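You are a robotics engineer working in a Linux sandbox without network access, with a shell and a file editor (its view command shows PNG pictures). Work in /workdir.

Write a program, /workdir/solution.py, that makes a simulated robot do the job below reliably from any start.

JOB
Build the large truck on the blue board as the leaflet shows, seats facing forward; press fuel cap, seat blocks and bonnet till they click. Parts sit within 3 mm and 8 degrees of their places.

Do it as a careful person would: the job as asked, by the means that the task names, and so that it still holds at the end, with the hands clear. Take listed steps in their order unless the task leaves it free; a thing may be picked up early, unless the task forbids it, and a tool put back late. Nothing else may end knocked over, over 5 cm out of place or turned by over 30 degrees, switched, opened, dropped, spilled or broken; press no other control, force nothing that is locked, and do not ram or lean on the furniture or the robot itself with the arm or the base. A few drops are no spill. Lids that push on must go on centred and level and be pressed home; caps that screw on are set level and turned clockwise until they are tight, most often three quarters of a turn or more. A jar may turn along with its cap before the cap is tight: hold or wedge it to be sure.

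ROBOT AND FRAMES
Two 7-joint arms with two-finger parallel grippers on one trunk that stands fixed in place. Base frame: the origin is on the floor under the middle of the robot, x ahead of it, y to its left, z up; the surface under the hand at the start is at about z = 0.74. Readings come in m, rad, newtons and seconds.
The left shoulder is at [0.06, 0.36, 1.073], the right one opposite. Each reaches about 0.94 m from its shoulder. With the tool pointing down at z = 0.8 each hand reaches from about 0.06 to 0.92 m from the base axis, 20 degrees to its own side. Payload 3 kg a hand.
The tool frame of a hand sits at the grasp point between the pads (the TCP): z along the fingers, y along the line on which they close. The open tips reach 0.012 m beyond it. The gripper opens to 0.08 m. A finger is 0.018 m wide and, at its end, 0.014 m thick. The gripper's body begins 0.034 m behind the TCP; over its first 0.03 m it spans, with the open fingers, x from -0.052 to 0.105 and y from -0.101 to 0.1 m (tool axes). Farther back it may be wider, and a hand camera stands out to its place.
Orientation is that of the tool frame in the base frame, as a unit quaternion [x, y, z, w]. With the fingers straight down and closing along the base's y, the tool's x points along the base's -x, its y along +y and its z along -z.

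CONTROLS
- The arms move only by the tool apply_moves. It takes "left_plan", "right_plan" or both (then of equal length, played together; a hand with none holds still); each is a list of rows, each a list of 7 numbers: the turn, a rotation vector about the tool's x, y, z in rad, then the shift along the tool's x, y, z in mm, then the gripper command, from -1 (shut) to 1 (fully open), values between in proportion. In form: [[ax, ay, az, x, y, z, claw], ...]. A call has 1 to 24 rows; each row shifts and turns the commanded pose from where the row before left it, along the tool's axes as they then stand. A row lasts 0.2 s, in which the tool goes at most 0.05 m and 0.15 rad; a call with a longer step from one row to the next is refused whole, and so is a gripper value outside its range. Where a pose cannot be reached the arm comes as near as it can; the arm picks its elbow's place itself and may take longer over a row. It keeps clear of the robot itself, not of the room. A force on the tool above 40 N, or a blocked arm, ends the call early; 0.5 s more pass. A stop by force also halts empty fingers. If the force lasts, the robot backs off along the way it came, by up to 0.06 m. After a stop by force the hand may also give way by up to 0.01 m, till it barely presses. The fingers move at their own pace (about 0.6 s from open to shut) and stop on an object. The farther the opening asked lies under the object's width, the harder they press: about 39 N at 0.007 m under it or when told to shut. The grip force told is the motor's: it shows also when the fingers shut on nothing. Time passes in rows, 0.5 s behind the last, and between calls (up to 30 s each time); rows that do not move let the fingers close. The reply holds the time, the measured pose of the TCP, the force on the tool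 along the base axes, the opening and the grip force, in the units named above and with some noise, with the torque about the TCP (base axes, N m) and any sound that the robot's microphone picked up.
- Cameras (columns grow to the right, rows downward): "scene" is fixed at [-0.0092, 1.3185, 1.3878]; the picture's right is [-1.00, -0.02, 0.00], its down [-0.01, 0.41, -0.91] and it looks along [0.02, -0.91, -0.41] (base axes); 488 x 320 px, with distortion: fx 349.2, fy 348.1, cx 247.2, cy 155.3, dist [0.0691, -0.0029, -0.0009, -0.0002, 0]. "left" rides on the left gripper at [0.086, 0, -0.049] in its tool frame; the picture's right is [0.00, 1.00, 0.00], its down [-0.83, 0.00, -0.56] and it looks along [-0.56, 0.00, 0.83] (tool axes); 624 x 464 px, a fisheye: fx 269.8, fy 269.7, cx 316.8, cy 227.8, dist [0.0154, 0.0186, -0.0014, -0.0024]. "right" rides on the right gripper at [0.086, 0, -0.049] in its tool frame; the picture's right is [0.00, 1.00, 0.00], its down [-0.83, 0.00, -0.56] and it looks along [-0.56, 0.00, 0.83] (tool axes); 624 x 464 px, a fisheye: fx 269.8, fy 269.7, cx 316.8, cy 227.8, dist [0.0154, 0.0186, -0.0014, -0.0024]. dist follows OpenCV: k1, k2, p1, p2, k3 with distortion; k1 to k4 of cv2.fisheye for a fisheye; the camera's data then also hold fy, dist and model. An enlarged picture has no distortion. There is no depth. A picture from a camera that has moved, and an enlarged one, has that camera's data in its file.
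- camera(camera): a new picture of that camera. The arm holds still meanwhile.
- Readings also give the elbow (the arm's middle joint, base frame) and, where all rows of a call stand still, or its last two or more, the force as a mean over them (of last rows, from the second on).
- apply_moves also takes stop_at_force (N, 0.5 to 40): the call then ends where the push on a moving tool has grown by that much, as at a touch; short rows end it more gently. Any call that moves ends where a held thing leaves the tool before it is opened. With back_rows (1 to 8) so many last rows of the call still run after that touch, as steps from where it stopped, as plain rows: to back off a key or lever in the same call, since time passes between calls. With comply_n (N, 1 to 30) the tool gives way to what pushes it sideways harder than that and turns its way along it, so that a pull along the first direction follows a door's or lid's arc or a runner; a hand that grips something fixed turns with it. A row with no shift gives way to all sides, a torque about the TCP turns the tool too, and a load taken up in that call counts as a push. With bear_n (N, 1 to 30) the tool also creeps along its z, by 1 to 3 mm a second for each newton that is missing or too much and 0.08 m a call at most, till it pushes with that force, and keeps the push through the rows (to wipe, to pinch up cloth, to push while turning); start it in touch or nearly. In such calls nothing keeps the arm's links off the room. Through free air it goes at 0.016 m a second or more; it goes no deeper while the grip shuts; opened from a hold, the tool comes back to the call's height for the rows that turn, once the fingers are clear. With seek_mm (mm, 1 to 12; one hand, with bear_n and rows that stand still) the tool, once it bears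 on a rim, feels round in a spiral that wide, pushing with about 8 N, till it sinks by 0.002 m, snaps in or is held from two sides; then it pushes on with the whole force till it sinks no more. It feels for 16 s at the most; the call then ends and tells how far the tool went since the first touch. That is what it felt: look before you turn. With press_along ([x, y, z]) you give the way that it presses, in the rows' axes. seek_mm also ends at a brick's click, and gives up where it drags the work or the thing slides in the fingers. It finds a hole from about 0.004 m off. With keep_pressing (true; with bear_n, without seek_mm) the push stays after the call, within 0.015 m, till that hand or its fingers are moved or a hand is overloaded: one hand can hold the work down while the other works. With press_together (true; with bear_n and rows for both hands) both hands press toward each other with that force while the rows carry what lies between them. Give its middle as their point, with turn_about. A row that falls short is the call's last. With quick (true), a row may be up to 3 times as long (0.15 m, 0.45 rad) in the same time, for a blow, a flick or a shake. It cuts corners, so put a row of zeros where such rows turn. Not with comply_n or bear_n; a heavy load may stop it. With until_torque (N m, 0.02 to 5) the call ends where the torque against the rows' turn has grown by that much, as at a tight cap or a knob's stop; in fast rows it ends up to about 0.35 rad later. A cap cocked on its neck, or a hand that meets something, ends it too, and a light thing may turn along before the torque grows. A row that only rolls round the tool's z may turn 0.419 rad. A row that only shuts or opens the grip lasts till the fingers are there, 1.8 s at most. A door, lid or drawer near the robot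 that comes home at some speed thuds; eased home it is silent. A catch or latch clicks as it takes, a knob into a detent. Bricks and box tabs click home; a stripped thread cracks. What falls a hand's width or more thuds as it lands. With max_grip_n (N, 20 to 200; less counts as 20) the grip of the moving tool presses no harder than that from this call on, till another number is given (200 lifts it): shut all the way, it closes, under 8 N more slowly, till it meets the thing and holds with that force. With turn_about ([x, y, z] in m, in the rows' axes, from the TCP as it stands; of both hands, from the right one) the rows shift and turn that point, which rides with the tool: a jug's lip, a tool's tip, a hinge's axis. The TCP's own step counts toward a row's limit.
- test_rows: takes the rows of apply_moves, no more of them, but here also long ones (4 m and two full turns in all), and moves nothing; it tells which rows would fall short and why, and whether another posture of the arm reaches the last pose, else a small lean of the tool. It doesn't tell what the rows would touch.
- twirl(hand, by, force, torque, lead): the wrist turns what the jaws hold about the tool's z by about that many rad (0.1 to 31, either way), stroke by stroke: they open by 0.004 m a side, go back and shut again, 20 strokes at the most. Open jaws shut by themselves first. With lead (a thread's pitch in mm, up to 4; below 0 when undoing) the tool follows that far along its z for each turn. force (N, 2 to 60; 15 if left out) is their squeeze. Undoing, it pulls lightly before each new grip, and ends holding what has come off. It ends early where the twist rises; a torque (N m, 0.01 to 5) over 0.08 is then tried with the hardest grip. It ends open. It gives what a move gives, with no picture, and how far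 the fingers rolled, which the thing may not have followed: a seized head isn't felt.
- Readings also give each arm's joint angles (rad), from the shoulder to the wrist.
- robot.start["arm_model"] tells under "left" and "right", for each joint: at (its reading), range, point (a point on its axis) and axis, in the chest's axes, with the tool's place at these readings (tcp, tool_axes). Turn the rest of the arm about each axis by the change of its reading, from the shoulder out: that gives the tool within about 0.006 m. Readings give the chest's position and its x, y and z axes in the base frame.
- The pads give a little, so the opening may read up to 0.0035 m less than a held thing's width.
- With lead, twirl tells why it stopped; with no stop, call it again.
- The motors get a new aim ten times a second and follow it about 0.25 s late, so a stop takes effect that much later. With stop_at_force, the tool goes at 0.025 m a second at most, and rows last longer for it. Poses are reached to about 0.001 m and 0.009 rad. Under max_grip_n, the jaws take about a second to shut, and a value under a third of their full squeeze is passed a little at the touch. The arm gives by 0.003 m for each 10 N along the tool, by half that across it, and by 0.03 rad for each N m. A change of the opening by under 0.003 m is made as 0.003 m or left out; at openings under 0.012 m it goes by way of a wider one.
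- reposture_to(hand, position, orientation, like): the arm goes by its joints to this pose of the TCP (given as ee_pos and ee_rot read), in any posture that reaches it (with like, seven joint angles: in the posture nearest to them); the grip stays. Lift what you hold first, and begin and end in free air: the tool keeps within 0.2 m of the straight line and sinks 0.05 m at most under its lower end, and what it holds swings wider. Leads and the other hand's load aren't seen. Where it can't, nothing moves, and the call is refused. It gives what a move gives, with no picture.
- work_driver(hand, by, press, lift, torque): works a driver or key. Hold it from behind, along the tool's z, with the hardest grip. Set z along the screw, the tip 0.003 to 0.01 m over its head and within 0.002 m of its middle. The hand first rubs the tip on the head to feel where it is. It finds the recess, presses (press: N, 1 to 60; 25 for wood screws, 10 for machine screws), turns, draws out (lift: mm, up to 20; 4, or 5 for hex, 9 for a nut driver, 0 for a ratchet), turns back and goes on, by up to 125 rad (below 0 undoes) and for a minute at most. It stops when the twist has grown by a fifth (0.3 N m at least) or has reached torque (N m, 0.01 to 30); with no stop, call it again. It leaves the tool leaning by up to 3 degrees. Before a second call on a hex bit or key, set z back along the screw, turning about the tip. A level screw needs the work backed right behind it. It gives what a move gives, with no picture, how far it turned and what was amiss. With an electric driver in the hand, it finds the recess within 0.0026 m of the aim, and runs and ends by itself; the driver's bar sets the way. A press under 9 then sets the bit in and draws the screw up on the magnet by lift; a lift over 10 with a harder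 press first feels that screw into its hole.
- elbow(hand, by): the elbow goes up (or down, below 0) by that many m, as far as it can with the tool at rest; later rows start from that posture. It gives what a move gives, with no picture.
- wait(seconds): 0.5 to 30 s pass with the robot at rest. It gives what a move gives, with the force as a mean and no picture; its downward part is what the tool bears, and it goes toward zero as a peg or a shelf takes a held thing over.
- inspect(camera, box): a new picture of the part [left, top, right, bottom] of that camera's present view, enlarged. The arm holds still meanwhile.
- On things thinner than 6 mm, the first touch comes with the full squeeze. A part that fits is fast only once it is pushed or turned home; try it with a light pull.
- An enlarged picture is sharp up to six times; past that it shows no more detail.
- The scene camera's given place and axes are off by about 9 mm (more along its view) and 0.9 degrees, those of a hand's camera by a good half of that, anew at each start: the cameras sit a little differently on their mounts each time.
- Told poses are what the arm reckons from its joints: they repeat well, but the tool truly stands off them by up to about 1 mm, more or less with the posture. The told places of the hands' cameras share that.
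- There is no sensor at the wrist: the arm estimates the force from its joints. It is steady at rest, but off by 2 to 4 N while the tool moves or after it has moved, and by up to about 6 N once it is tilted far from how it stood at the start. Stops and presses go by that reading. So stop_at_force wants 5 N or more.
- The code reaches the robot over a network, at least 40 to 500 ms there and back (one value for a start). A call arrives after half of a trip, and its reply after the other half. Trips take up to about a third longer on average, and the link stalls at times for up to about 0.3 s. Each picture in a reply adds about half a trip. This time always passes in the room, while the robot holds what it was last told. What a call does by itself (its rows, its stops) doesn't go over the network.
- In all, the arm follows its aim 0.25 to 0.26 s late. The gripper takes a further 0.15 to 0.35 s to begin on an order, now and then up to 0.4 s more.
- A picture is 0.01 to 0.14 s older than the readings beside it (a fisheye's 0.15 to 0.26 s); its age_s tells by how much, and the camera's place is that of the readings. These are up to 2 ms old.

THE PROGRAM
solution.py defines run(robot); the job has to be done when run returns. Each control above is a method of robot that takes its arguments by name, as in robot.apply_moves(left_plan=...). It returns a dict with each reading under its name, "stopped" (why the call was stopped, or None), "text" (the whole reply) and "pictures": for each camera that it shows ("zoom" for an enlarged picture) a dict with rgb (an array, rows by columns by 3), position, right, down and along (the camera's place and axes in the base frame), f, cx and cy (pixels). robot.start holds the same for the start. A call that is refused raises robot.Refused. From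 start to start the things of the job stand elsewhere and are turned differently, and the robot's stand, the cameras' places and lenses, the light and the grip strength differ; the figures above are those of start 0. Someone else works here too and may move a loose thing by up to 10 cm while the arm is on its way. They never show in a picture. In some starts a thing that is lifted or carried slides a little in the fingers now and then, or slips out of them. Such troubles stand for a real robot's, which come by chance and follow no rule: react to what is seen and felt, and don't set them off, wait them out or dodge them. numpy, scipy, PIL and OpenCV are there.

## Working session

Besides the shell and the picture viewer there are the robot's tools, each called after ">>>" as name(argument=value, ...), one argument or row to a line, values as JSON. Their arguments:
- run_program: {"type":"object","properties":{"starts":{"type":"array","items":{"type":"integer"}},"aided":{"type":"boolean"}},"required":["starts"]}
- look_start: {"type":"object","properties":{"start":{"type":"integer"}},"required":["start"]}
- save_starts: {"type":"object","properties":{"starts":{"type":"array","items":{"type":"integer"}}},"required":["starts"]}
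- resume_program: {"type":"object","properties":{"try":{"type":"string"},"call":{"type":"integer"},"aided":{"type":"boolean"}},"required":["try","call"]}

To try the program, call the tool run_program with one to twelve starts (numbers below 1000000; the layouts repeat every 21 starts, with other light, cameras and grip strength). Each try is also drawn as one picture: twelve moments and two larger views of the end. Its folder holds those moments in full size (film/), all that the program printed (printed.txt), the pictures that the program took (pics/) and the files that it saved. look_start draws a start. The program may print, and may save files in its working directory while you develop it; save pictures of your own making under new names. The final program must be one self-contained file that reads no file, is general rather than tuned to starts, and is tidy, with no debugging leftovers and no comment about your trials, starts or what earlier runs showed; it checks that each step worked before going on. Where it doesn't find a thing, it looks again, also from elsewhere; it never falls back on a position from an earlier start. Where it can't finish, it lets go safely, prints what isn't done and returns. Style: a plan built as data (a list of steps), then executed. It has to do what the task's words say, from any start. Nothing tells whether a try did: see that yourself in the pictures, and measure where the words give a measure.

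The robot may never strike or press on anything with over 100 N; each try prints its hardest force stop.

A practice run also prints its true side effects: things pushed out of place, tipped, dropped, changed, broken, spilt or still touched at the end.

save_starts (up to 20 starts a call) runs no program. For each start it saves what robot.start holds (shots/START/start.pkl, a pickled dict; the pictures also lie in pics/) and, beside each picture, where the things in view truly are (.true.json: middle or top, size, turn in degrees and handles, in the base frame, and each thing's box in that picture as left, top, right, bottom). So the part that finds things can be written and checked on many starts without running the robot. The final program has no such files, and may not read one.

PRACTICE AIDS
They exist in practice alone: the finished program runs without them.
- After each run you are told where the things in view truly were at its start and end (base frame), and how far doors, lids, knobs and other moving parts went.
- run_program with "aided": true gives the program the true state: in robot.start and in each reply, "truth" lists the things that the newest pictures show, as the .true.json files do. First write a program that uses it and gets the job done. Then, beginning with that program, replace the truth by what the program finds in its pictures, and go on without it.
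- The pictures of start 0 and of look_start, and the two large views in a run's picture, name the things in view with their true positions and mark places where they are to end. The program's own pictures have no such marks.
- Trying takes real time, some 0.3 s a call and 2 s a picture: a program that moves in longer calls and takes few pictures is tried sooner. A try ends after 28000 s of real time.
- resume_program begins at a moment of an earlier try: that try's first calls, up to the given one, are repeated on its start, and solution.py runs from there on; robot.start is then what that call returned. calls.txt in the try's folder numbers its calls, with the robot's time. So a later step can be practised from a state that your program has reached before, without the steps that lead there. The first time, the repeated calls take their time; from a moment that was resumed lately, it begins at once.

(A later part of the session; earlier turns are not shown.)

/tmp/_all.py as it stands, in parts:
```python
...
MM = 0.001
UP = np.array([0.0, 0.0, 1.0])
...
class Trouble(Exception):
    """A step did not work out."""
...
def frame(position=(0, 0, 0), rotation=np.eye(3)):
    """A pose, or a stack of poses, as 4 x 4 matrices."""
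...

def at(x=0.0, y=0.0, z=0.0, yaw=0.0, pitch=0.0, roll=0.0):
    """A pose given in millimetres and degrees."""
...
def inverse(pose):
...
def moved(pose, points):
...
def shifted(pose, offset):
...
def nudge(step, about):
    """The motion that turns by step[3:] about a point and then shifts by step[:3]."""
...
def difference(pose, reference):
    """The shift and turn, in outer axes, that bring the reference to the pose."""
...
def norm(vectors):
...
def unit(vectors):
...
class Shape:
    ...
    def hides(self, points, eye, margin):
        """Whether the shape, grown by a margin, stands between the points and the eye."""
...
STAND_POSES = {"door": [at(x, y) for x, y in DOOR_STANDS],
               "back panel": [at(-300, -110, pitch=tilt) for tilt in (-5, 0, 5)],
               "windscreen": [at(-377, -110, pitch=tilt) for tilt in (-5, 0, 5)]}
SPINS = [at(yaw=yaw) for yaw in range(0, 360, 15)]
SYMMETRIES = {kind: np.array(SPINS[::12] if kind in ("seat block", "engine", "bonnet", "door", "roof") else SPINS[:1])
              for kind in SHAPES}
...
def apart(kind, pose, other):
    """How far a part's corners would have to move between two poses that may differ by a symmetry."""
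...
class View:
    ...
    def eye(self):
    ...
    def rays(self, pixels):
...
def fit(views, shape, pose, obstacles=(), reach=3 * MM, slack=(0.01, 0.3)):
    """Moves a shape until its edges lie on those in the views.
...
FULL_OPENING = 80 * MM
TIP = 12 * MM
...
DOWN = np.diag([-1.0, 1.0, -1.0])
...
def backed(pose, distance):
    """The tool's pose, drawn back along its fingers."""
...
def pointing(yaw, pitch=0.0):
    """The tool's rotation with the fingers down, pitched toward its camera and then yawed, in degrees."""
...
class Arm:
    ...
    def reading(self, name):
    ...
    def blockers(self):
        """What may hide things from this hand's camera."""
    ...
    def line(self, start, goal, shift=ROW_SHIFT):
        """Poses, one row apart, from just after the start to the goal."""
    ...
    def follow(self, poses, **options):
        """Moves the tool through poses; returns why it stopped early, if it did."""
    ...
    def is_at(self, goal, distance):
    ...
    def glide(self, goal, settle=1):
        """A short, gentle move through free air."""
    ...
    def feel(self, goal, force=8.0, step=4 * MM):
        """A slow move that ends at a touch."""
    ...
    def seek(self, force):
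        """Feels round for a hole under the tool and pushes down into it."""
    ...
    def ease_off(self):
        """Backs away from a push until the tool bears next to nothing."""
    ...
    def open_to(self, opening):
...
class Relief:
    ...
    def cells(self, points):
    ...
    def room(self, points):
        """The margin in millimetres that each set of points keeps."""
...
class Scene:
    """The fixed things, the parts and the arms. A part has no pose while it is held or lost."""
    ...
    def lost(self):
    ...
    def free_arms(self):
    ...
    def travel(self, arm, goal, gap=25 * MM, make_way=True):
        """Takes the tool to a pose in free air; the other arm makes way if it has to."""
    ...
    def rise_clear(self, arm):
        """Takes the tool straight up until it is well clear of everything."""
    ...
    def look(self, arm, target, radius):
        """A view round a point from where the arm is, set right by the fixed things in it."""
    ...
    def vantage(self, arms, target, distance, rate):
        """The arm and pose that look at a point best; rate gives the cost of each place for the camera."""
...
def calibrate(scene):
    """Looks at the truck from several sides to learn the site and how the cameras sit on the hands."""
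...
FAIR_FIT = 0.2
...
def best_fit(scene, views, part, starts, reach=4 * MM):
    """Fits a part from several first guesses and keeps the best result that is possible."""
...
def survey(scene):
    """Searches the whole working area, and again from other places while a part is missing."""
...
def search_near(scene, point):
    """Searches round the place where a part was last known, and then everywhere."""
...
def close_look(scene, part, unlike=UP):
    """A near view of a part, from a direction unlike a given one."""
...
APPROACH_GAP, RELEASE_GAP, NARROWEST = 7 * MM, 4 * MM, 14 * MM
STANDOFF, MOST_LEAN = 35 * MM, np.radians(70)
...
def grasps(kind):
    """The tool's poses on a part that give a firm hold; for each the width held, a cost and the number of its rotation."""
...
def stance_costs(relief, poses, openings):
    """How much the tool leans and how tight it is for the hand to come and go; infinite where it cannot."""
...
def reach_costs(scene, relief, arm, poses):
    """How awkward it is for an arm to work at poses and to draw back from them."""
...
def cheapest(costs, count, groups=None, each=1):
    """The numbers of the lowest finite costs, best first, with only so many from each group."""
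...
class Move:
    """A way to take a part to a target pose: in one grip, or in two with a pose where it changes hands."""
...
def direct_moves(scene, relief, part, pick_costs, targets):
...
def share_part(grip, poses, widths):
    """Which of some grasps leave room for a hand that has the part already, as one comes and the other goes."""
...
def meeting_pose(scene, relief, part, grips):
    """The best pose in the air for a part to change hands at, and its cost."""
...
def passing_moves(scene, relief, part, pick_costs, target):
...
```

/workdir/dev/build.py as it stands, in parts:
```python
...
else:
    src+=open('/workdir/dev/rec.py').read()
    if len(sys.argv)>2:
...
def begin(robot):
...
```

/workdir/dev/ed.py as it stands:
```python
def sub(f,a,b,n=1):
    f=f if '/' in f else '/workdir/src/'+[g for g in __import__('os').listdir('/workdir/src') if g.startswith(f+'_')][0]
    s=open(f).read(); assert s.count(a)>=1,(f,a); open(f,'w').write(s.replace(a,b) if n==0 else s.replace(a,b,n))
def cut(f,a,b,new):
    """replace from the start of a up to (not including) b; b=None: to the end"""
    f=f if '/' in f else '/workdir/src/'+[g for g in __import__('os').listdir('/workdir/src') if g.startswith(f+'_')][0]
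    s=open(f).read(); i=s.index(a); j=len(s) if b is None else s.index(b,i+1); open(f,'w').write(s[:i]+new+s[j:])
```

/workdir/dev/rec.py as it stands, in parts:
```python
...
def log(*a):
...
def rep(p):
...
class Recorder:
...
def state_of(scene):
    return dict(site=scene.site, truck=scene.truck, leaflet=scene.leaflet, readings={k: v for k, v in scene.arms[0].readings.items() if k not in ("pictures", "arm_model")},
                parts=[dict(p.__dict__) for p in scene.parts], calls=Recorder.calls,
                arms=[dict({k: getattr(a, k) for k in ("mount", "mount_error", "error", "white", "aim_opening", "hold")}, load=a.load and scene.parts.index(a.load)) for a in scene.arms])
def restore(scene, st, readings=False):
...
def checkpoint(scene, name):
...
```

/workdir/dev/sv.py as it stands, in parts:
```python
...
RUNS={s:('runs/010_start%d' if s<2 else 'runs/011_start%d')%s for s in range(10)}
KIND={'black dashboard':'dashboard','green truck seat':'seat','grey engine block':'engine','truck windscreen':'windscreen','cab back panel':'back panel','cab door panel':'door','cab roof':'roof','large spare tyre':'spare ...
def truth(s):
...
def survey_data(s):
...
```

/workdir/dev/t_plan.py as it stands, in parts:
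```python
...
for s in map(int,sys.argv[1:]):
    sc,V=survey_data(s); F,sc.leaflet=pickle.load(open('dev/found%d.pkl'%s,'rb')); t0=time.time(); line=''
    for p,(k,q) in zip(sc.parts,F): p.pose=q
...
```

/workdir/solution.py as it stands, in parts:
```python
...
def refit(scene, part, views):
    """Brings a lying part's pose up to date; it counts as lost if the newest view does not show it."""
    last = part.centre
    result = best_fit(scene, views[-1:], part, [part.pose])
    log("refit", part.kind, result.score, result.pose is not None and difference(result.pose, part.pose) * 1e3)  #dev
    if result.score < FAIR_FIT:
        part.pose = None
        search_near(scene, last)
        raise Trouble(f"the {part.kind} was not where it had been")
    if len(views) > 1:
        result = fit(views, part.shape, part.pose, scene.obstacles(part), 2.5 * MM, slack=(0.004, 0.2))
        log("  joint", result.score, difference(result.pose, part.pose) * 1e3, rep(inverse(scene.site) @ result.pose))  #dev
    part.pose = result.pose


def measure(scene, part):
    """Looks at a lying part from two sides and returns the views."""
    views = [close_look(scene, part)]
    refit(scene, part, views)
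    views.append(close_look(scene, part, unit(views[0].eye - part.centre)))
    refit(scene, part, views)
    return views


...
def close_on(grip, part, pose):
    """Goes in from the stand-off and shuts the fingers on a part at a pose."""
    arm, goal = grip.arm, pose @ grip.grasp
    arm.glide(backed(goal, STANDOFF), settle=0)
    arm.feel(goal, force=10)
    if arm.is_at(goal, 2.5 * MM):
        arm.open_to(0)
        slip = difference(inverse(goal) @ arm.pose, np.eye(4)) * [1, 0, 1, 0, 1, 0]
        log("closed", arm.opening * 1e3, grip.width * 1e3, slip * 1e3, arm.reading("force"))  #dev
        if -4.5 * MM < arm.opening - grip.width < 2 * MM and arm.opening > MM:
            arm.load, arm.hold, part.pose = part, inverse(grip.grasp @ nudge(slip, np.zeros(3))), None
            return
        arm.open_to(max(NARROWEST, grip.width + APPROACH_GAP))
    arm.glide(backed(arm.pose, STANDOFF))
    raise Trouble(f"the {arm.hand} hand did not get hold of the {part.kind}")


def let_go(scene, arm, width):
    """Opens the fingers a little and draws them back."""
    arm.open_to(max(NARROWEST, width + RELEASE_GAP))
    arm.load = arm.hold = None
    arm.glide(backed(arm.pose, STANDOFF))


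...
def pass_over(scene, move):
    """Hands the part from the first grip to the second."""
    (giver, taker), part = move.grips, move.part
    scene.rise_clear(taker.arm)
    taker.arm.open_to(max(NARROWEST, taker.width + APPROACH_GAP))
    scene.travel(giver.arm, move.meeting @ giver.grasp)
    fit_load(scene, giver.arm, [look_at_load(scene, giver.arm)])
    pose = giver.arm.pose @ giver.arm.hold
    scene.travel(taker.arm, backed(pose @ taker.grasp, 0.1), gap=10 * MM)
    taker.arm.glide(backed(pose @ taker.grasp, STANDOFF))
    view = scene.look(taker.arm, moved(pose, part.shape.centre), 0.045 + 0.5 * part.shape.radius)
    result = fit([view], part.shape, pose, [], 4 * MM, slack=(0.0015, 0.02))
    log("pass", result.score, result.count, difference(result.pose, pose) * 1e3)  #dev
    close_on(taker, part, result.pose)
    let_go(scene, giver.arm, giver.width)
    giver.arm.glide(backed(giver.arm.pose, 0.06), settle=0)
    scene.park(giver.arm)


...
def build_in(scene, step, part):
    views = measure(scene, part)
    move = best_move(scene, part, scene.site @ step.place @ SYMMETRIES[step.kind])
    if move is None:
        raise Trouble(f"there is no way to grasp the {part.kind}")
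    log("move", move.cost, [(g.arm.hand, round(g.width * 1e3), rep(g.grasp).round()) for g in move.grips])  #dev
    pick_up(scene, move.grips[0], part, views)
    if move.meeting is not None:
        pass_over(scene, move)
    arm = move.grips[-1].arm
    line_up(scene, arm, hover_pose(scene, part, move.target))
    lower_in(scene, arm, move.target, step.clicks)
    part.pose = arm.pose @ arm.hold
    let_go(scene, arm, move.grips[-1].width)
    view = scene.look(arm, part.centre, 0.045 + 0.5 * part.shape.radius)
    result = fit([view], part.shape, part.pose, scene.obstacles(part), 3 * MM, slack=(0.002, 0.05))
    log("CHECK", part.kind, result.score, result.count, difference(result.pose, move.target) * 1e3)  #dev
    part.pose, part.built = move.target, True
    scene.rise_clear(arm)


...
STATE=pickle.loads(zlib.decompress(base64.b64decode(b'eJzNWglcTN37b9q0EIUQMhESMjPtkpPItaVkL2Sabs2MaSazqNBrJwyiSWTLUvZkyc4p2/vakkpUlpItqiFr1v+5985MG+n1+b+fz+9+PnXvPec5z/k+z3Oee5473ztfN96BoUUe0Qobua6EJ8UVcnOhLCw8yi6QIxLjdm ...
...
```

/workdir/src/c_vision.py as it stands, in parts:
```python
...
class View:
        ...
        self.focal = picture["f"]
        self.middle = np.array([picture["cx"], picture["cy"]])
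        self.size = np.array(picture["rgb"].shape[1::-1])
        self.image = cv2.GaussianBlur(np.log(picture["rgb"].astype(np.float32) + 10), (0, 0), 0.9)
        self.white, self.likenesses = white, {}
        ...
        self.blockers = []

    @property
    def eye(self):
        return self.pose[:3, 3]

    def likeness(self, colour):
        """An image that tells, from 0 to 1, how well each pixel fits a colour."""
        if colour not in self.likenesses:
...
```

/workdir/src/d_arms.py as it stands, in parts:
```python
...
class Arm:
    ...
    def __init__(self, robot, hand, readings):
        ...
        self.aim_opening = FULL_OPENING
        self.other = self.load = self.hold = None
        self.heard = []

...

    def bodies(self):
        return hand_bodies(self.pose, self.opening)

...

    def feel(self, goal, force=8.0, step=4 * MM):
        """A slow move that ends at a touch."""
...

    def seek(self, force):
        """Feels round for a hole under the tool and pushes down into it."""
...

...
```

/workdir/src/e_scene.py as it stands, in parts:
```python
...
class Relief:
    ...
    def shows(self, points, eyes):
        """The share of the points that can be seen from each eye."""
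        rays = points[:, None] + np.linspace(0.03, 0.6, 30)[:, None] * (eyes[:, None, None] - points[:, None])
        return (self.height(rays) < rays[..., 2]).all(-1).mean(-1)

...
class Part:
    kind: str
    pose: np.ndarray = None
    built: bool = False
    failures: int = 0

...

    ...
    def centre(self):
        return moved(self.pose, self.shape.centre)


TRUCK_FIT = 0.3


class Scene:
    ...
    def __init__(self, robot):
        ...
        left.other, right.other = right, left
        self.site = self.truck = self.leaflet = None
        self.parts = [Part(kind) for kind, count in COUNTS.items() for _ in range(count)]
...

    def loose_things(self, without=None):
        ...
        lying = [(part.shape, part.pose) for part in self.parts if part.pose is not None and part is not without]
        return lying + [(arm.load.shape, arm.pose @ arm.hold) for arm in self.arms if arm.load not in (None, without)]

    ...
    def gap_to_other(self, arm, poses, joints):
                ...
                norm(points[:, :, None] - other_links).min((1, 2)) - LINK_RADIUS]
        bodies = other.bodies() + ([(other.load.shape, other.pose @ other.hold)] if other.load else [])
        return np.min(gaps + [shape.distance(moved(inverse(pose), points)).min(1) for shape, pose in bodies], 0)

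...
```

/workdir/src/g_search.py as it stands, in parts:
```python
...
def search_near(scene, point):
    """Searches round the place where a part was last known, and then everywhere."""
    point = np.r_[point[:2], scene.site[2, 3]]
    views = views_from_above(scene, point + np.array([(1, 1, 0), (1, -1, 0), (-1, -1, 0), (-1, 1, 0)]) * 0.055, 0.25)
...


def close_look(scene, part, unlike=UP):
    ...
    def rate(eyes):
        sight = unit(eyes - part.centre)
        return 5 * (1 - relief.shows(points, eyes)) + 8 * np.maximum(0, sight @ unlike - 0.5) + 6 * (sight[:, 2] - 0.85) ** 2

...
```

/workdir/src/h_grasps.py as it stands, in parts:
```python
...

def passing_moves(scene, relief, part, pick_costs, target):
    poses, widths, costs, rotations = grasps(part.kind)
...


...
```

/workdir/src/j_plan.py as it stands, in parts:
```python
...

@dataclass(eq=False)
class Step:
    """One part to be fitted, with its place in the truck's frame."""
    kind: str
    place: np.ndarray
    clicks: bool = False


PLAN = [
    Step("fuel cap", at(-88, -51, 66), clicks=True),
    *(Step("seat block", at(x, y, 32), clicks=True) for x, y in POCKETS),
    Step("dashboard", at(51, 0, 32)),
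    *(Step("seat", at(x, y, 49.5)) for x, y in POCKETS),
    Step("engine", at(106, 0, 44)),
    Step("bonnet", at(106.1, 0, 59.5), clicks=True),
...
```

View /tmp/a.png

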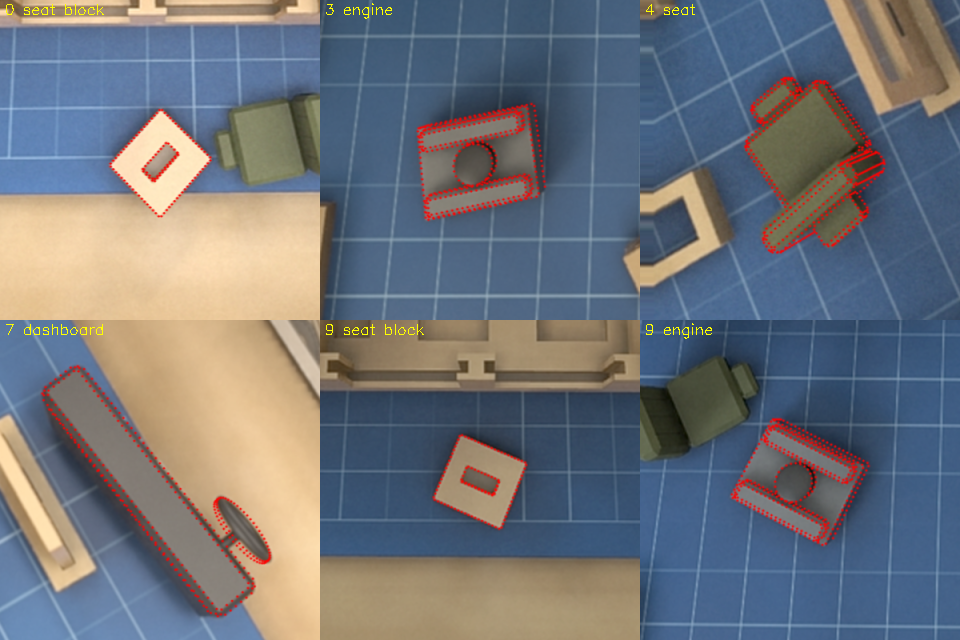

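```bash
cd /workdir && PYTHONPATH=dev python3 - <<'E'
from ed import *
sub('e','''        """The share of the points that can be seen from each eye."""''','''        """Which of the points can be seen from each eye."""''')
sub('e',"< rays[..., 2]).all(-1).mean(-1)","< rays[..., 2]).all(-1)")
sub('g',"relief.shows(points, eyes))","relief.shows(points, eyes).mean(1))")
sub('e',"    built: bool = False\n","    last_seen: np.ndarray = None\n    built: bool = False\n")
sub('e','''        return moved(self.pose, self.shape.centre)
''','''        return moved(self.pose, self.shape.centre)

    def lose(self, point):
        self.pose, self.last_seen, self.built = None, point, False
''')
sub('d',"        self.other = self.load = self.hold = None\n","        self.other = self.load = self.hold = self.width = None\n")
sub('d','''    def bodies(self):''','''    @property
    def load_pose(self):
        return self.pose @ self.hold

    def bodies(self):''')
sub('e',"arm.pose @ arm.hold","arm.load_pose",0); sub('e',"other.pose @ other.hold","other.load_pose",0)
cut('d','    def feel(','    def seek(','''    def feel(self, goal, force=8.0, step=4 * MM, via=None):
        """A slow move that ends at a touch."""
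        poses = self.line(self.pose, goal, step) if via is None else self.line(self.pose, via, step) + self.line(via, goal, step)
        return self.follow(poses, stop_at_force=force)

''')
sub('dev/rec.py','"aim_opening", "hold")','"aim_opening", "hold", "width")')

cut('h','@dataclass\nclass Grip','@dataclass\nclass Move','''@dataclass
class Grip:
    """An arm's hold on a part: the tool's pose in the part's frame, the width held and what a skew adds to it."""
    arm: Arm
    grasp: np.ndarray
    width: float
    extra: float = 0.0

    @property
    def gape(self):
        return max(NARROWEST, self.width + self.extra + APPROACH_GAP)


''')
cut('h','def passing_moves',None,'''def passing_moves(scene, relief, part, offers, target):
    """Moves that begin with one of some (cost, grip) offers of one arm and end in the other hand."""
    poses, widths, costs, rotations = grasps(part.kind)
    costs = costs + stance_costs(relief, target @ poses, widths + RELEASE_GAP)
    places, pairs = cheapest(costs, 200, rotations, 8), {}
    if not offers or not len(places):
        return
    taker = offers[0][1].arm.other
    costs = costs[places] + reach_costs(scene, relief, taker, target @ poses[places])
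    for cost, grip in offers:
        fits = cost + costs < sorted([np.inf] * 6 + [total for total, _ in pairs.values()])[5]
        fits[fits] = share_part(grip, poses[places[fits]], widths[places[fits]])
        for k in cheapest(np.where(fits, costs, np.inf), 3, rotations[places]):
            turns = grip.grasp[:3, :3].tobytes(), rotations[places[k]]
            if cost + costs[k] < pairs.get(turns, [np.inf])[0]:
                pairs[turns] = cost + costs[k], [grip, Grip(taker, poses[places[k]], widths[places[k]])]
    for total, grips in sorted(pairs.values(), key=lambda pair: pair[0])[:6]:
        meeting, cost = meeting_pose(scene, relief, part, grips)
        yield Move(part, target, total + cost, grips, meeting)


def best_of(moves):
    return min((move for move in moves if np.isfinite(move.cost)), key=lambda move: move.cost, default=None)


def best_move(scene, part, targets):
    """The best way to take a lying part to any of the target poses; None if there is none."""
    poses, widths, costs, rotations = grasps(part.kind)
    relief = scene.relief(part)
    costs = costs + stance_costs(relief, part.pose @ poses, widths + APPROACH_GAP)
    moves, picks = list(direct_moves(scene, relief, part, costs, targets)), cheapest(costs, 150, rotations, 8)
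    if len(picks) and all(move.cost > 10 for move in moves):
        for arm in scene.arms:
            totals = costs[picks] + reach_costs(scene, relief, arm, part.pose @ poses[picks])
            offers = [(totals[k], Grip(arm, poses[picks[k]], widths[picks[k]])) for k in cheapest(totals, len(picks))]
            moves += passing_moves(scene, relief, part, offers, targets[0])
    return best_of(moves)


def onward_move(scene, arm, targets):
    """The best way to go on with a part as it is held now; each failure speaks more for a new grip."""
    grip, relief = Grip(arm, inverse(arm.hold), arm.width), scene.relief()
    costs = stance_costs(relief, targets @ grip.grasp, np.full(len(targets), arm.width + RELEASE_GAP))
    costs += reach_costs(scene, relief, arm, targets @ grip.grasp) + 3 * arm.load.failures
    return best_of([Move(arm.load, targets[costs.argmin()], costs.min(), [grip]),
                    *passing_moves(scene, relief, arm.load, [(3, grip)], targets[0])])


def any_grip(scene, part, ignored=None):
    """The best grip for just lifting a part, with the fingers askew if there is no other room; None if there is none."""
    poses, widths, costs, rotations = grasps(part.kind)
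    steep = cheapest(np.where((part.pose @ poses)[:, 2, 2] < -0.65, costs, np.inf), 1200, rotations, 60)
    reliefs, choices = (scene.relief(part, ignored), scene.relief(ignored)), [(np.inf, None)]
    for yaw, roll in sorted(itertools.product((0, -12, 12, -25, 25), (0, -8, 8, -16, 16)), key=norm):
        skew, penalty, relief = at(yaw=yaw, roll=roll), norm((yaw, roll)) / 5, reliefs[bool(yaw or roll)]
        if penalty < min(cost for cost, _ in choices):
            extras = np.tan(np.radians([abs(yaw), abs(roll)])) @ [21 * MM, 26 * MM] + widths[steep] * (1 / skew[1, 1] - 1)
            openings, tools = widths[steep] + extras + APPROACH_GAP, part.pose @ poses[steep] @ skew
            totals = np.where(openings < FULL_OPENING, penalty + costs[steep] + stance_costs(relief, tools, openings), np.inf)
            best = cheapest(totals, 40, rotations[steep])
            for arm in scene.arms if len(best) else ():
                reached = totals[best] + reach_costs(scene, relief, arm, tools[best])
                k = best[reached.argmin()]
                choices.append((reached.min(), Grip(arm, poses[steep[k]] @ skew, widths[steep[k]], extras[k])))
    return min(choices, key=lambda choice: choice[0])[1]


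def free_place(scene, arm):
    """A pose on the board, as far from everything as can be, to lay down what a hand holds; None if there is none."""
    relief, shape, floor = scene.relief(), arm.load.shape, scene.site[2, 3]
    spots = moved(scene.site, np.array([(x, y, 0) for x in range(-400, 401, 10) for y in range(-170, 101, 10)]) * MM)
    low, tall = (cv2.distanceTransform((relief.heights < floor + level).astype(np.uint8), cv2.DIST_L2, 3).ravel()[relief.cells(spots)]
                 for level in (3 * MM, 50 * MM))
    spare = low - shape.radius / MM
    costs = np.where(spare > 0, 0.1 * np.maximum(0, 25 - spare) + 0.04 * np.maximum(0, 125 - tall), np.inf)
    best = cheapest(costs, 30, (spots[:, :2] // 0.04 @ [100, 1]).astype(int))
    if not len(best):
        return None
    spins = np.array(SPINS[::2])[:, :3, :3]
    rotations = np.vstack([spins @ arm.load_pose[:3, :3], spins @ DOWN @ arm.hold[:3, :3]])
    centres = spots[best, None] - ((shape.corners - shape.centre) @ rotations[:, 2].T).min(0)[:, None] * UP
    places = frame(centres - rotations @ shape.centre, rotations).reshape(-1, 4, 4)
    tools = shifted(places, 2 * MM * UP) @ inverse(arm.hold)
    costs = (costs[best, None] + np.repeat([0, 4], len(spins))).ravel() + reach_costs(scene, relief, arm, tools)
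    costs += stance_costs(relief, tools, np.full(len(tools), arm.opening + 2 * APPROACH_GAP))
    return places[costs.argmin()] if np.isfinite(costs.min()) else None
''')
sub('g','''    point = np.r_[point[:2], scene.site[2, 3]]''','''    point = np.r_[point[:2], scene.site[2, 3]]''')
E
cat > src/i_skills.py <<'E'


# ---------------------------------------------------------------- taking a part

def refit(scene, part, views):
    """Brings a lying part's pose up to date; it counts as lost if the newest view does not show it."""
    result = best_fit(scene, views[-1:], part, [part.pose])
    log("refit", part.kind, result.score, result.pose is not None and difference(result.pose, part.pose) * 1e3)  #dev
    if result.score < FAIR_FIT:
        part.lose(part.centre)
        raise Trouble(f"the {part.kind} was not where it had been")
    if len(views) > 1:
        result = fit(views, part.shape, part.pose, scene.obstacles(part), 2.5 * MM, slack=(0.004, 0.2))
        log("  joint", result.score, difference(result.pose, part.pose) * 1e3, rep(inverse(scene.site) @ result.pose))  #dev
    part.pose = result.pose


def measure(scene, part):
    """Looks at a lying part from two sides and returns the views."""
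    views = [close_look(scene, part)]
    refit(scene, part, views)
    views.append(close_look(scene, part, unit(views[0].eye - part.centre)))
    refit(scene, part, views)
    return views


def field_for(part):
    """The radius of a picture that shows a part and enough round it."""
    return 0.055 + 0.5 * part.shape.radius


def close_on(grip, part, pose):
    """Goes in from the stand-off and shuts the fingers on a part at a pose."""
    arm, goal = grip.arm, pose @ grip.grasp
    arm.feel(goal, force=10, step=5 * MM, via=backed(goal, STANDOFF - 4 * MM))
    if arm.is_at(goal, 2.5 * MM):
        arm.open_to(0)
        slip = difference(inverse(goal) @ arm.pose, np.eye(4)) * [1, 0, 1, 0, 1, 0]
        log("closed", arm.opening * 1e3, grip.width * 1e3, slip * 1e3, arm.reading("force"))  #dev
        if max(grip.width / 2, grip.width - 4.5 * MM) < arm.opening < grip.width + grip.extra + 2.5 * MM:
            arm.load, arm.hold, arm.width, part.pose = part, inverse(grip.grasp @ nudge(slip, np.zeros(3))), grip.width, None
            return
        arm.open_to(grip.gape)
    arm.glide(backed(arm.pose, STANDOFF))
    raise Trouble(f"the {arm.hand} hand did not get hold of the {part.kind}")


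def let_go(arm, gap=RELEASE_GAP):
    """Opens the fingers a little and draws them back."""
    arm.open_to(max(NARROWEST, max(arm.width, arm.opening) + gap))
    arm.load = arm.hold = None
    arm.feel(backed(arm.pose, 15 * MM), force=15, step=5 * MM)
    arm.glide(backed(arm.pose, STANDOFF - 15 * MM))


def pick_up(scene, grip, part, views):
    arm = grip.arm
    arm.open_to(grip.gape)
    scene.travel(arm, backed(part.pose @ grip.grasp, STANDOFF))
    refit(scene, part, [*views, scene.look(arm, part.centre, field_for(part))])
    close_on(grip, part, part.pose)
    scene.rise_clear(arm)


def put_down(scene, arm):
    """Lays what a hand holds on a free spot of the board."""
    part, place = arm.load, free_place(scene, arm)
    if place is None:
        raise Trouble(f"there is no free spot for the {part.kind}")
    log("put down", part.kind, rep(inverse(scene.site) @ place))  #dev
    scene.travel(arm, shifted(place, 12 * MM * UP) @ inverse(arm.hold))
    arm.feel(shifted(place, -6 * MM * UP) @ inverse(arm.hold), step=2.5 * MM)
    part.pose = arm.load_pose
    let_go(arm, 2 * APPROACH_GAP)
    scene.rise_clear(arm)


def make_room(scene, part, views):
    """Moves a part that is hard to get at into the open, or else a neighbour that is in its way."""
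    grip = any_grip(scene, part)
    if grip is None:
        neighbours = [other for other in scene.parts if other is not part and other.pose is not None and not other.built
                      and other.kind not in STAND_POSES and norm(other.centre - part.centre) < other.shape.radius + 0.12]
        neighbours.sort(key=lambda other: (any_grip(scene, part, other) is None, norm(other.centre - part.centre)))
        neighbour = next((other for other in neighbours if any_grip(scene, other)), None)
        if neighbour is None:
            raise Trouble(f"there is no way to grasp the {part.kind}")
        return make_room(scene, neighbour, measure(scene, neighbour))
    log("aside", part.kind, grip.arm.hand, grip.width * 1e3, grip.extra * 1e3, rep(grip.grasp).round())  #dev
    pick_up(scene, grip, part, views)
    return put_down(scene, grip.arm)


# ---------------------------------------------------------------- a part in the hand

HOLD_SPREAD = np.array([1.0 * MM, 0.5 * MM, 1.0 * MM, 0.012, 0.03, 0.012])
SLIDES = [at(x, 0, z, pitch=pitch) for x, z in ((0, 0), (0, 4), (0, 8), (0, -4), (4, 0), (-4, 0), (5, 5), (-5, 5))
          for pitch in (0, -9, 9, -20, 20)]


def fit_load(scene, arm, views):
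    """Learns from views how the part sits in the fingers, searching wider if it seems to have slid."""
    part, axes = arm.load, np.kron(np.eye(2), arm.pose[:3, :3])
    obstacles, slack = scene.obstacles(part), axes / HOLD_SPREAD ** 2 @ axes.T
    result = fit(views, part.shape, arm.load_pose, obstacles, 3 * MM, slack)
    log("load", part.kind, result.score, result.count, difference(inverse(arm.pose) @ result.pose, arm.hold) * 1e3)  #dev
    if result.score < 0.3 or apart(part.kind, result.pose, arm.load_pose) > 2.5 * MM:
        slid = max((fit(views, part.shape, arm.pose @ slide @ arm.hold, obstacles, 4 * MM, slack / 9) for slide in SLIDES),
                   key=lambda other: other.score)
        log("  slid?", slid.score, slid.count, difference(inverse(arm.pose) @ slid.pose, arm.hold) * 1e3)  #dev
        result = slid if slid.score > 1.1 * result.score else result
    if result.score > 0.7 * FAIR_FIT:
        arm.hold = inverse(arm.pose) @ result.pose


def post_observer(scene, arm, unlike=None):
    """Puts the free hand's camera where it sees the held part from the side; tells whether that worked."""
    shape, pose, relief = arm.load.shape, arm.load_pose, scene.relief()
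    points, centre = moved(pose, shape.points[::max(1, len(shape.points) // 60)]), moved(pose, shape.centre)

    def rate(eyes):
        shows, sight = relief.shows(points, eyes), unit(eyes - centre)
        for body, place in arm.bodies():
            near, far = moved(inverse(place), points), moved(inverse(place), eyes)
            shows &= ~np.array([body.hides(near, eye, 0.0) for eye in far])
        same = 0 if unlike is None else 6 * np.maximum(0, sight @ unlike - 0.6) / 0.4
        return 8 * (1 - shows.mean(1)) + 5 * (1 - np.abs(sight @ arm.pose[:3, 1])) + same

    for distance in (0.24, 0.32):
        try:
            scene.travel(*scene.vantage([arm.other], centre, distance, rate))
            return True
        except Trouble as trouble:
            log("no observer", trouble)  #dev
            continue
    return False


def views_of(scene, arm, part, pose, observed):
    """Views of a part from a hand and from the observing hand, both true to the truck."""
    centre = moved(pose, part.shape.centre)
    views = [scene.look(arm.other, centre, field_for(part) + 0.02)] if observed else []
    truck, own = scene.truck, scene.look(arm, centre, field_for(part))
    for view in views:
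        view.pose = scene.truck @ inverse(truck) @ view.pose
        view.blockers = arm.other.blockers()
    return [*views, own]


def pass_over(scene, move):
    """Hands the part from the first grip to the second."""
    (giver, taker), part = move.grips, move.part
    taker.arm.open_to(taker.gape)
    scene.travel(giver.arm, move.meeting @ inverse(giver.arm.hold))
    scene.travel(taker.arm, backed(giver.arm.load_pose @ taker.grasp, 0.1), gap=10 * MM)
    taker.arm.glide(backed(giver.arm.load_pose @ taker.grasp, STANDOFF + 0.01))
    views = views_of(scene, taker.arm, part, giver.arm.load_pose, observed=True)
    fit_load(scene, giver.arm, views)
    result = fit(views[-1:], part.shape, giver.arm.load_pose, [], 2 * MM, slack=(MM, 0.004))
    log("pass", result.score, result.count, difference(result.pose, giver.arm.load_pose) * 1e3)  #dev
    held = Grip(giver.arm, inverse(giver.arm.hold), giver.width)
    if apart(part.kind, giver.arm.hold, inverse(giver.grasp)) > 2.5 * MM and not share_part(held, taker.grasp[None], np.array([taker.width])):
        taker.arm.glide(backed(taker.arm.pose, 0.06))
        raise Trouble(f"the {part.kind} slid in the fingers")
    close_on(taker, part, result.pose)
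    let_go(giver.arm)
    giver.arm.glide(backed(giver.arm.pose, 0.06))


# ---------------------------------------------------------------- fitting a part

def clear_height(scene, part, target):
    """How high over its target a part is just clear of everything."""
    heights = np.arange(0, 0.1, MM)
    points = moved(shifted(target, heights[:, None] * UP), np.vstack([part.shape.hull_points, part.shape.skin]))
    return heights[np.argmax(scene.relief().room(points) >= 4)]


class Insertion:
    """Brings a held part into its place, which is given in the truck's frame."""

    def __init__(self, scene, arm, place, clicks):
        self.scene, self.arm, self.part, self.place, self.clicks = scene, arm, arm.load, place, clicks
        self.first_hold, self.observed, self.clicked = arm.hold, False, False
        self.entry = clear_height(scene, self.part, self.target)

    @property
    def target(self):
        return self.scene.truck @ self.place

    @property
    def height(self):
        return self.arm.load_pose[2, 3] - self.target[2, 3]

    def tool(self, height):
        return shifted(self.target, height * UP) @ inverse(self.arm.hold)

    def sight(self):
        arm = self.arm
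        fit_load(self.scene, arm, views_of(self.scene, arm, self.part, arm.load_pose, self.observed))
        log("line up", difference(arm.load_pose, self.target) * 1e3)  #dev
        if apart(self.part.kind, arm.hold, self.first_hold) > 4 * MM:
            if np.isinf(stance_costs(self.scene.relief(), self.tool(MM)[None], np.array([arm.width + RELEASE_GAP]))):
                raise Trouble(f"the {self.part.kind} slid in the fingers")

    def line_up(self):
        """Looks and corrects while coming down, so that the joints do not reverse before the part enters."""
        self.sight()
        for _ in range(3):
            self.arm.feel(self.tool(self.entry), via=self.tool(self.entry + 6 * MM))
            self.sight()
            if self.arm.is_at(self.tool(self.entry), 1.6 * MM):
                return
            self.arm.glide(self.tool(self.entry + 10 * MM), settle=0)

    def is_in(self):
        log("height", difference(self.arm.load_pose, self.target) * 1e3, self.arm.reading("force"))  #dev
        return self.height < (3.5 if self.clicks else 2.5) * MM

    def lower(self, may_seek):
        """Comes down until the part touches; tells whether it has gone in."""
        arm = self.arm
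        arm.heard.clear()
        arm.feel(self.tool(-6 * MM), force=7, step=2.5 * MM, via=self.tool(self.entry - 1.5 * MM))
        if not self.is_in():
            arm.feel(shifted(arm.pose, -(self.height + 8 * MM) * UP), force=14, step=2 * MM)
        if may_seek and not self.is_in():
            arm.seek(10)
            arm.ease_off()
        return self.is_in()

    def run(self):
        scene, arm = self.scene, self.arm
        scene.travel(arm, self.tool(self.entry + 10 * MM))
        for attempt in range(4):
            if attempt != 1:
                unlike = unit(arm.other.pose[:3, 3] - arm.pose[:3, 3]) if attempt else None
                self.observed = post_observer(scene, arm, unlike)
            self.line_up()
            if self.lower(may_seek=attempt > 0):
                self.clicked = self.clicks and press(arm)
                self.is_in()  #dev
                return
            arm.feel(shifted(arm.pose, (self.entry + 10 * MM - self.height) * UP), force=20)
        raise Trouble(f"the {self.part.kind} did not go in")


def press(arm):
    """Presses down, harder each time, until something clicks; tells whether it did."""
    for force in (16, 24, 32):
        if not any("snap" in sound or "click" in sound for sound in arm.heard):
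            arm.feel(shifted(arm.pose, -0.022 * UP), force, step=2.5 * MM)
            arm.ease_off()
    return any("snap" in sound or "click" in sound for sound in arm.heard)


def press_on_top(scene, part):
    """Presses a part home with the shut fingertips; tells whether it clicked."""
    top = moved(part.pose, np.r_[0, 0, part.shape.high[2]]) + TIP * UP
    rotations = np.array([pointing(yaw, pitch) for yaw in range(0, 360, 30) for pitch in (0, -15, 15)])
    poses, relief = frame(top, rotations), scene.relief(part)
    stance = stance_costs(relief, poses, np.zeros(len(poses)))
    costs = np.array([stance + reach_costs(scene, relief, arm, poses) for arm in scene.arms])
    if np.isinf(costs.min()):
        return False
    arm, pose = scene.arms[costs.argmin() // len(poses)], poses[costs.argmin() % len(poses)]
    arm.open_to(0)
    scene.travel(arm, shifted(pose, 10 * MM * UP))
    arm.heard.clear()
    arm.feel(shifted(pose, -8 * MM * UP))
    clicked = press(arm)
    scene.rise_clear(arm)
    return clicked


def placing_error(scene, part, place):
    """How far a part's middle is off its place, and by what angle it is turned."""
    targets = scene.truck @ place @ SYMMETRIES[part.kind]
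    turn = norm(difference(targets, part.pose)[:, 3:]).min()
    if part.kind in ("fuel cap", "spare tyre"):
        turn = np.arccos(min(1.0, abs(part.pose[2, 2])))
    return part.centre - moved(targets[0], part.shape.centre), turn


def deliver(scene, move, step):
    """Fits a part that has been picked up, lets go of it and makes sure that it sits right."""
    part, arm, place = move.part, move.grips[-1].arm, inverse(scene.truck) @ move.target
    if move.meeting is not None:
        pass_over(scene, move)
    insertion = Insertion(scene, arm, place, step.clicks)
    insertion.run()
    part.pose = arm.load_pose
    let_go(arm)
    result = best_fit(scene, views_of(scene, arm, part, part.pose, insertion.observed), part, [insertion.target, part.pose], 3 * MM)
    scene.rise_clear(arm)
    log("CHECK", part.kind, result.score, result.count, result.pose is not None and difference(result.pose, insertion.target) * 1e3, insertion.clicked)  #dev
    if result.score < 0.75 * FAIR_FIT:
        part.lose(part.centre)
        raise Trouble(f"the {part.kind} did not stay in its place")
    part.pose = result.pose
    offset, turn = placing_error(scene, part, place)
    if step.clicks and not insertion.clicked and norm(offset[:2]) < 2.5 * MM:
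        if press_on_top(scene, part):
            offset, turn = 0 * offset, 0.0
        elif offset[2] > 0.8 * MM:
            raise Trouble(f"the {part.kind} did not click")
    if norm(offset) > 2.5 * MM or turn > np.radians(5):
        raise Trouble(f"the {part.kind} sits badly")
    part.pose, part.built = insertion.target, True
E
PYTHONPATH=dev python3 - <<'E'
from ed import *
open('src/j_plan.py','a').write('''MOST_ATTEMPTS = 10


def fetch(scene, step):
    """Picks up a part for a step and returns the move that will take it to its place."""
    for _ in range(4):
        targets = scene.truck @ step.place @ SYMMETRIES[step.kind]
        parts = [part for part in scene.parts if part.kind == step.kind and part.pose is not None and not part.built]
        if not parts:
            raise Trouble(f"no {step.kind} is to be seen")
        parts.sort(key=lambda part: (norm(part.centre - targets[0, :3, 3]) > 0.06, part.failures, -part.centre[2]))
        part = scene.current = next((part for part in parts[:-1] if best_move(scene, part, targets)), parts[-1])
        views = measure(scene, part)
        move = best_move(scene, part, targets)
        if move is not None and part.failures % 3 < 2:
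            log("move", move.cost, [(g.arm.hand, round(g.width * 1e3), rep(g.grasp).round()) for g in move.grips])  #dev
            pick_up(scene, move.grips[0], part, views)
            return move
        make_room(scene, part, views)
        part.failures += part.failures % 3 == 2
    raise Trouble(f"there is no way to bring the {step.kind} to its place")


def next_move(scene, step):
    """Goes on with a part that is still in a hand if that makes sense; else fetches one."""
    for arm in scene.arms:
        if arm.load:
            move = None
            if arm.load.kind == step.kind and (arm.load.failures < 2 or step.kind in STAND_POSES):
                move = onward_move(scene, arm, scene.truck @ step.place @ SYMMETRIES[step.kind])
            if move is not None:
                return move
            put_down(scene, arm)
    return fetch(scene, step)


def regain(scene):
    """After trouble: finds out what the hands still hold, frees them and looks for what is lost."""
    for arm in scene.arms:
        arm.ease_off()
        if arm.load and arm.opening < max(arm.width / 2, arm.width - 5 * MM):
            if arm.other.load is not arm.load:
                arm.load.lose(arm.pose[:3, 3])
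            arm.load = arm.hold = None
    if not scene.free_arms():
        let_go(scene.arms[0])
    for arm in sorted(scene.arms, key=lambda arm: -arm.pose[2, 3]):
        scene.rise_clear(arm)
    for part in scene.lost():
        if part.last_seen is not None and part.pose is None:
            point, part.last_seen = part.last_seen, None
            search_near(scene, point)


def carry_out(scene, step):
    """Tries a step until it has worked; tells whether it has."""
    for attempt in range(MOST_ATTEMPTS):
        try:
            if attempt:
                regain(scene)
            if attempt in (1, 4) and any(part.kind == step.kind for part in scene.lost()):
                survey(scene)
            deliver(scene, next_move(scene, step), step)
            return True
        except Trouble as trouble:
            print(f"{step.kind}: {trouble}")
            log("Trouble", trouble, traceback.format_exc().splitlines()[-4:-1:2] if "refused" in str(trouble) else "")  #dev
            if scene.current is not None:
                scene.current.failures += 1
    return False


def withdraw(scene):
    """Lays down whatever is still held and takes both hands out of the way."""
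    for action in (put_down, Scene.rise_clear, Scene.park):
        for arm in scene.arms:
            try:
                if arm.load or action is not put_down:
                    action(scene, arm)
            except Trouble as trouble:
                print(f"withdrawing: {trouble}")


def run(robot):
    scene, remaining = Scene(robot), list(PLAN)
    try:
        calibrate(scene)
        survey(scene)
    except Trouble as trouble:
        print(f"Nothing is built: {trouble}")
        return
    while remaining and carry_out(scene, remaining[0]):
        remaining.pop(0)
    withdraw(scene)
    print("Not done: " + ", ".join(step.kind for step in remaining) if remaining else "The truck is built.")
''')
sub('e',"self.site = self.truck = self.leaflet = None","self.site = self.truck = self.leaflet = self.current = None")
E
cat > dev/main_exp.py <<'E'
import warnings; warnings.filterwarnings("ignore", "Gimbal")
LAST = 99
def run(robot):
    scene = begin(robot)
    if not STATE:
        calibrate(scene); checkpoint(scene, "cal")
        survey(scene); checkpoint(scene, "s0")
    k = 0
    try:
        for k, step in enumerate(PLAN):
            if k < sum(p.built for p in scene.parts): continue
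            log("=== STEP", k, step.kind)
            if not carry_out(scene, step): print("FAILED step", k); break
            checkpoint(scene, "s%d" % (k + 1))
            if k >= LAST: break
        else:
            withdraw(scene)
    except Exception as e:
        print(k, repr(e)); log(traceback.format_exc())
    print("%d built, t %.0f real %.0f cpu %.0f" % (sum(p.built for p in scene.parts), Recorder.t, time.time() - _T0, time.process_time()))
E
cat > /tmp/a.py <<'E'
import sys; sys.path.insert(0,'/workdir/dev')
from sv import *
for s,kind in ((0,'seat block'),(3,'engine'),(4,'seat'),(7,'dashboard'),(9,'seat block'),(9,'engine')):
    sc,V=survey_data(s); F,sc.leaflet=pickle.load(open('dev/found%d.pkl'%s,'rb'))
    for p,(k,q) in zip(sc.parts,F): p.pose=q
    P,w,c,r=grasps(kind); ps=[p for p in sc.parts if p.kind==kind]
    p=min(ps,key=lambda p:np.isfinite(stance_costs(sc.relief(p),p.pose@P,w+APPROACH_GAP)).sum())
    t=time.time(); g=any_grip(sc,p); print(s,kind,g and (g.arm.hand,round(g.width*1e3),round(g.extra*1e3),rep(g.grasp).round()),round(time.time()-t),end=' ')
    if g:
        a=g.arm; a.load,a.hold,a.width=p,inverse(g.grasp),g.width; T=p.pose@g.grasp; p.pose=None; a.error=T@inverse(a.told); a.readings[a.hand+'_opening']=g.width
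        q=free_place(sc,a); print(q is not None and rep(inverse(sc.site)@q).round())
E
export OMP_NUM_THREADS=1 OPENBLAS_NUM_THREADS=1; python3 /tmp/a.py 2>&1 | grep -v Warn; python3 dev/build.py dev/main_exp.py
```

```text
0 seat block ('left', 28, 9, array([  -0.,  -11.,   18.,  104.,  -29., -179.])) 3 [270. -40.   1.  46.  -2.  -1.]
3 engine ('right', 44, 0, array([ -0.,  -3.,  19.,  90., -15., 180.])) 0 [370. 100.   0. 131.  -0.  -0.]
4 seat ('left', 8, 8, array([ 19.,   8.,   4.,  90.,  12., -98.])) 3 [336.  59.  16. -68. -89. 170.]
7 dashboard ('left', 16, 15, array([  -1.,    4.,   46.,  -65.,    0., -172.])) 2 [ 255. -160.    1. -172.    4.   -1.]
9 seat block ('right', 30, 0, array([  15.,    0.,   19., -180.,  -30., -180.])) 2 [400.  80.   0.  37.  -0.  -0.]
9 engine ('right', 44, 0, array([  -0.,  -12.,   14.,  -90.,   -0., -180.])) 1 [ 400.  100.    0. -175.   -0.   -0.]
2179 lines
```

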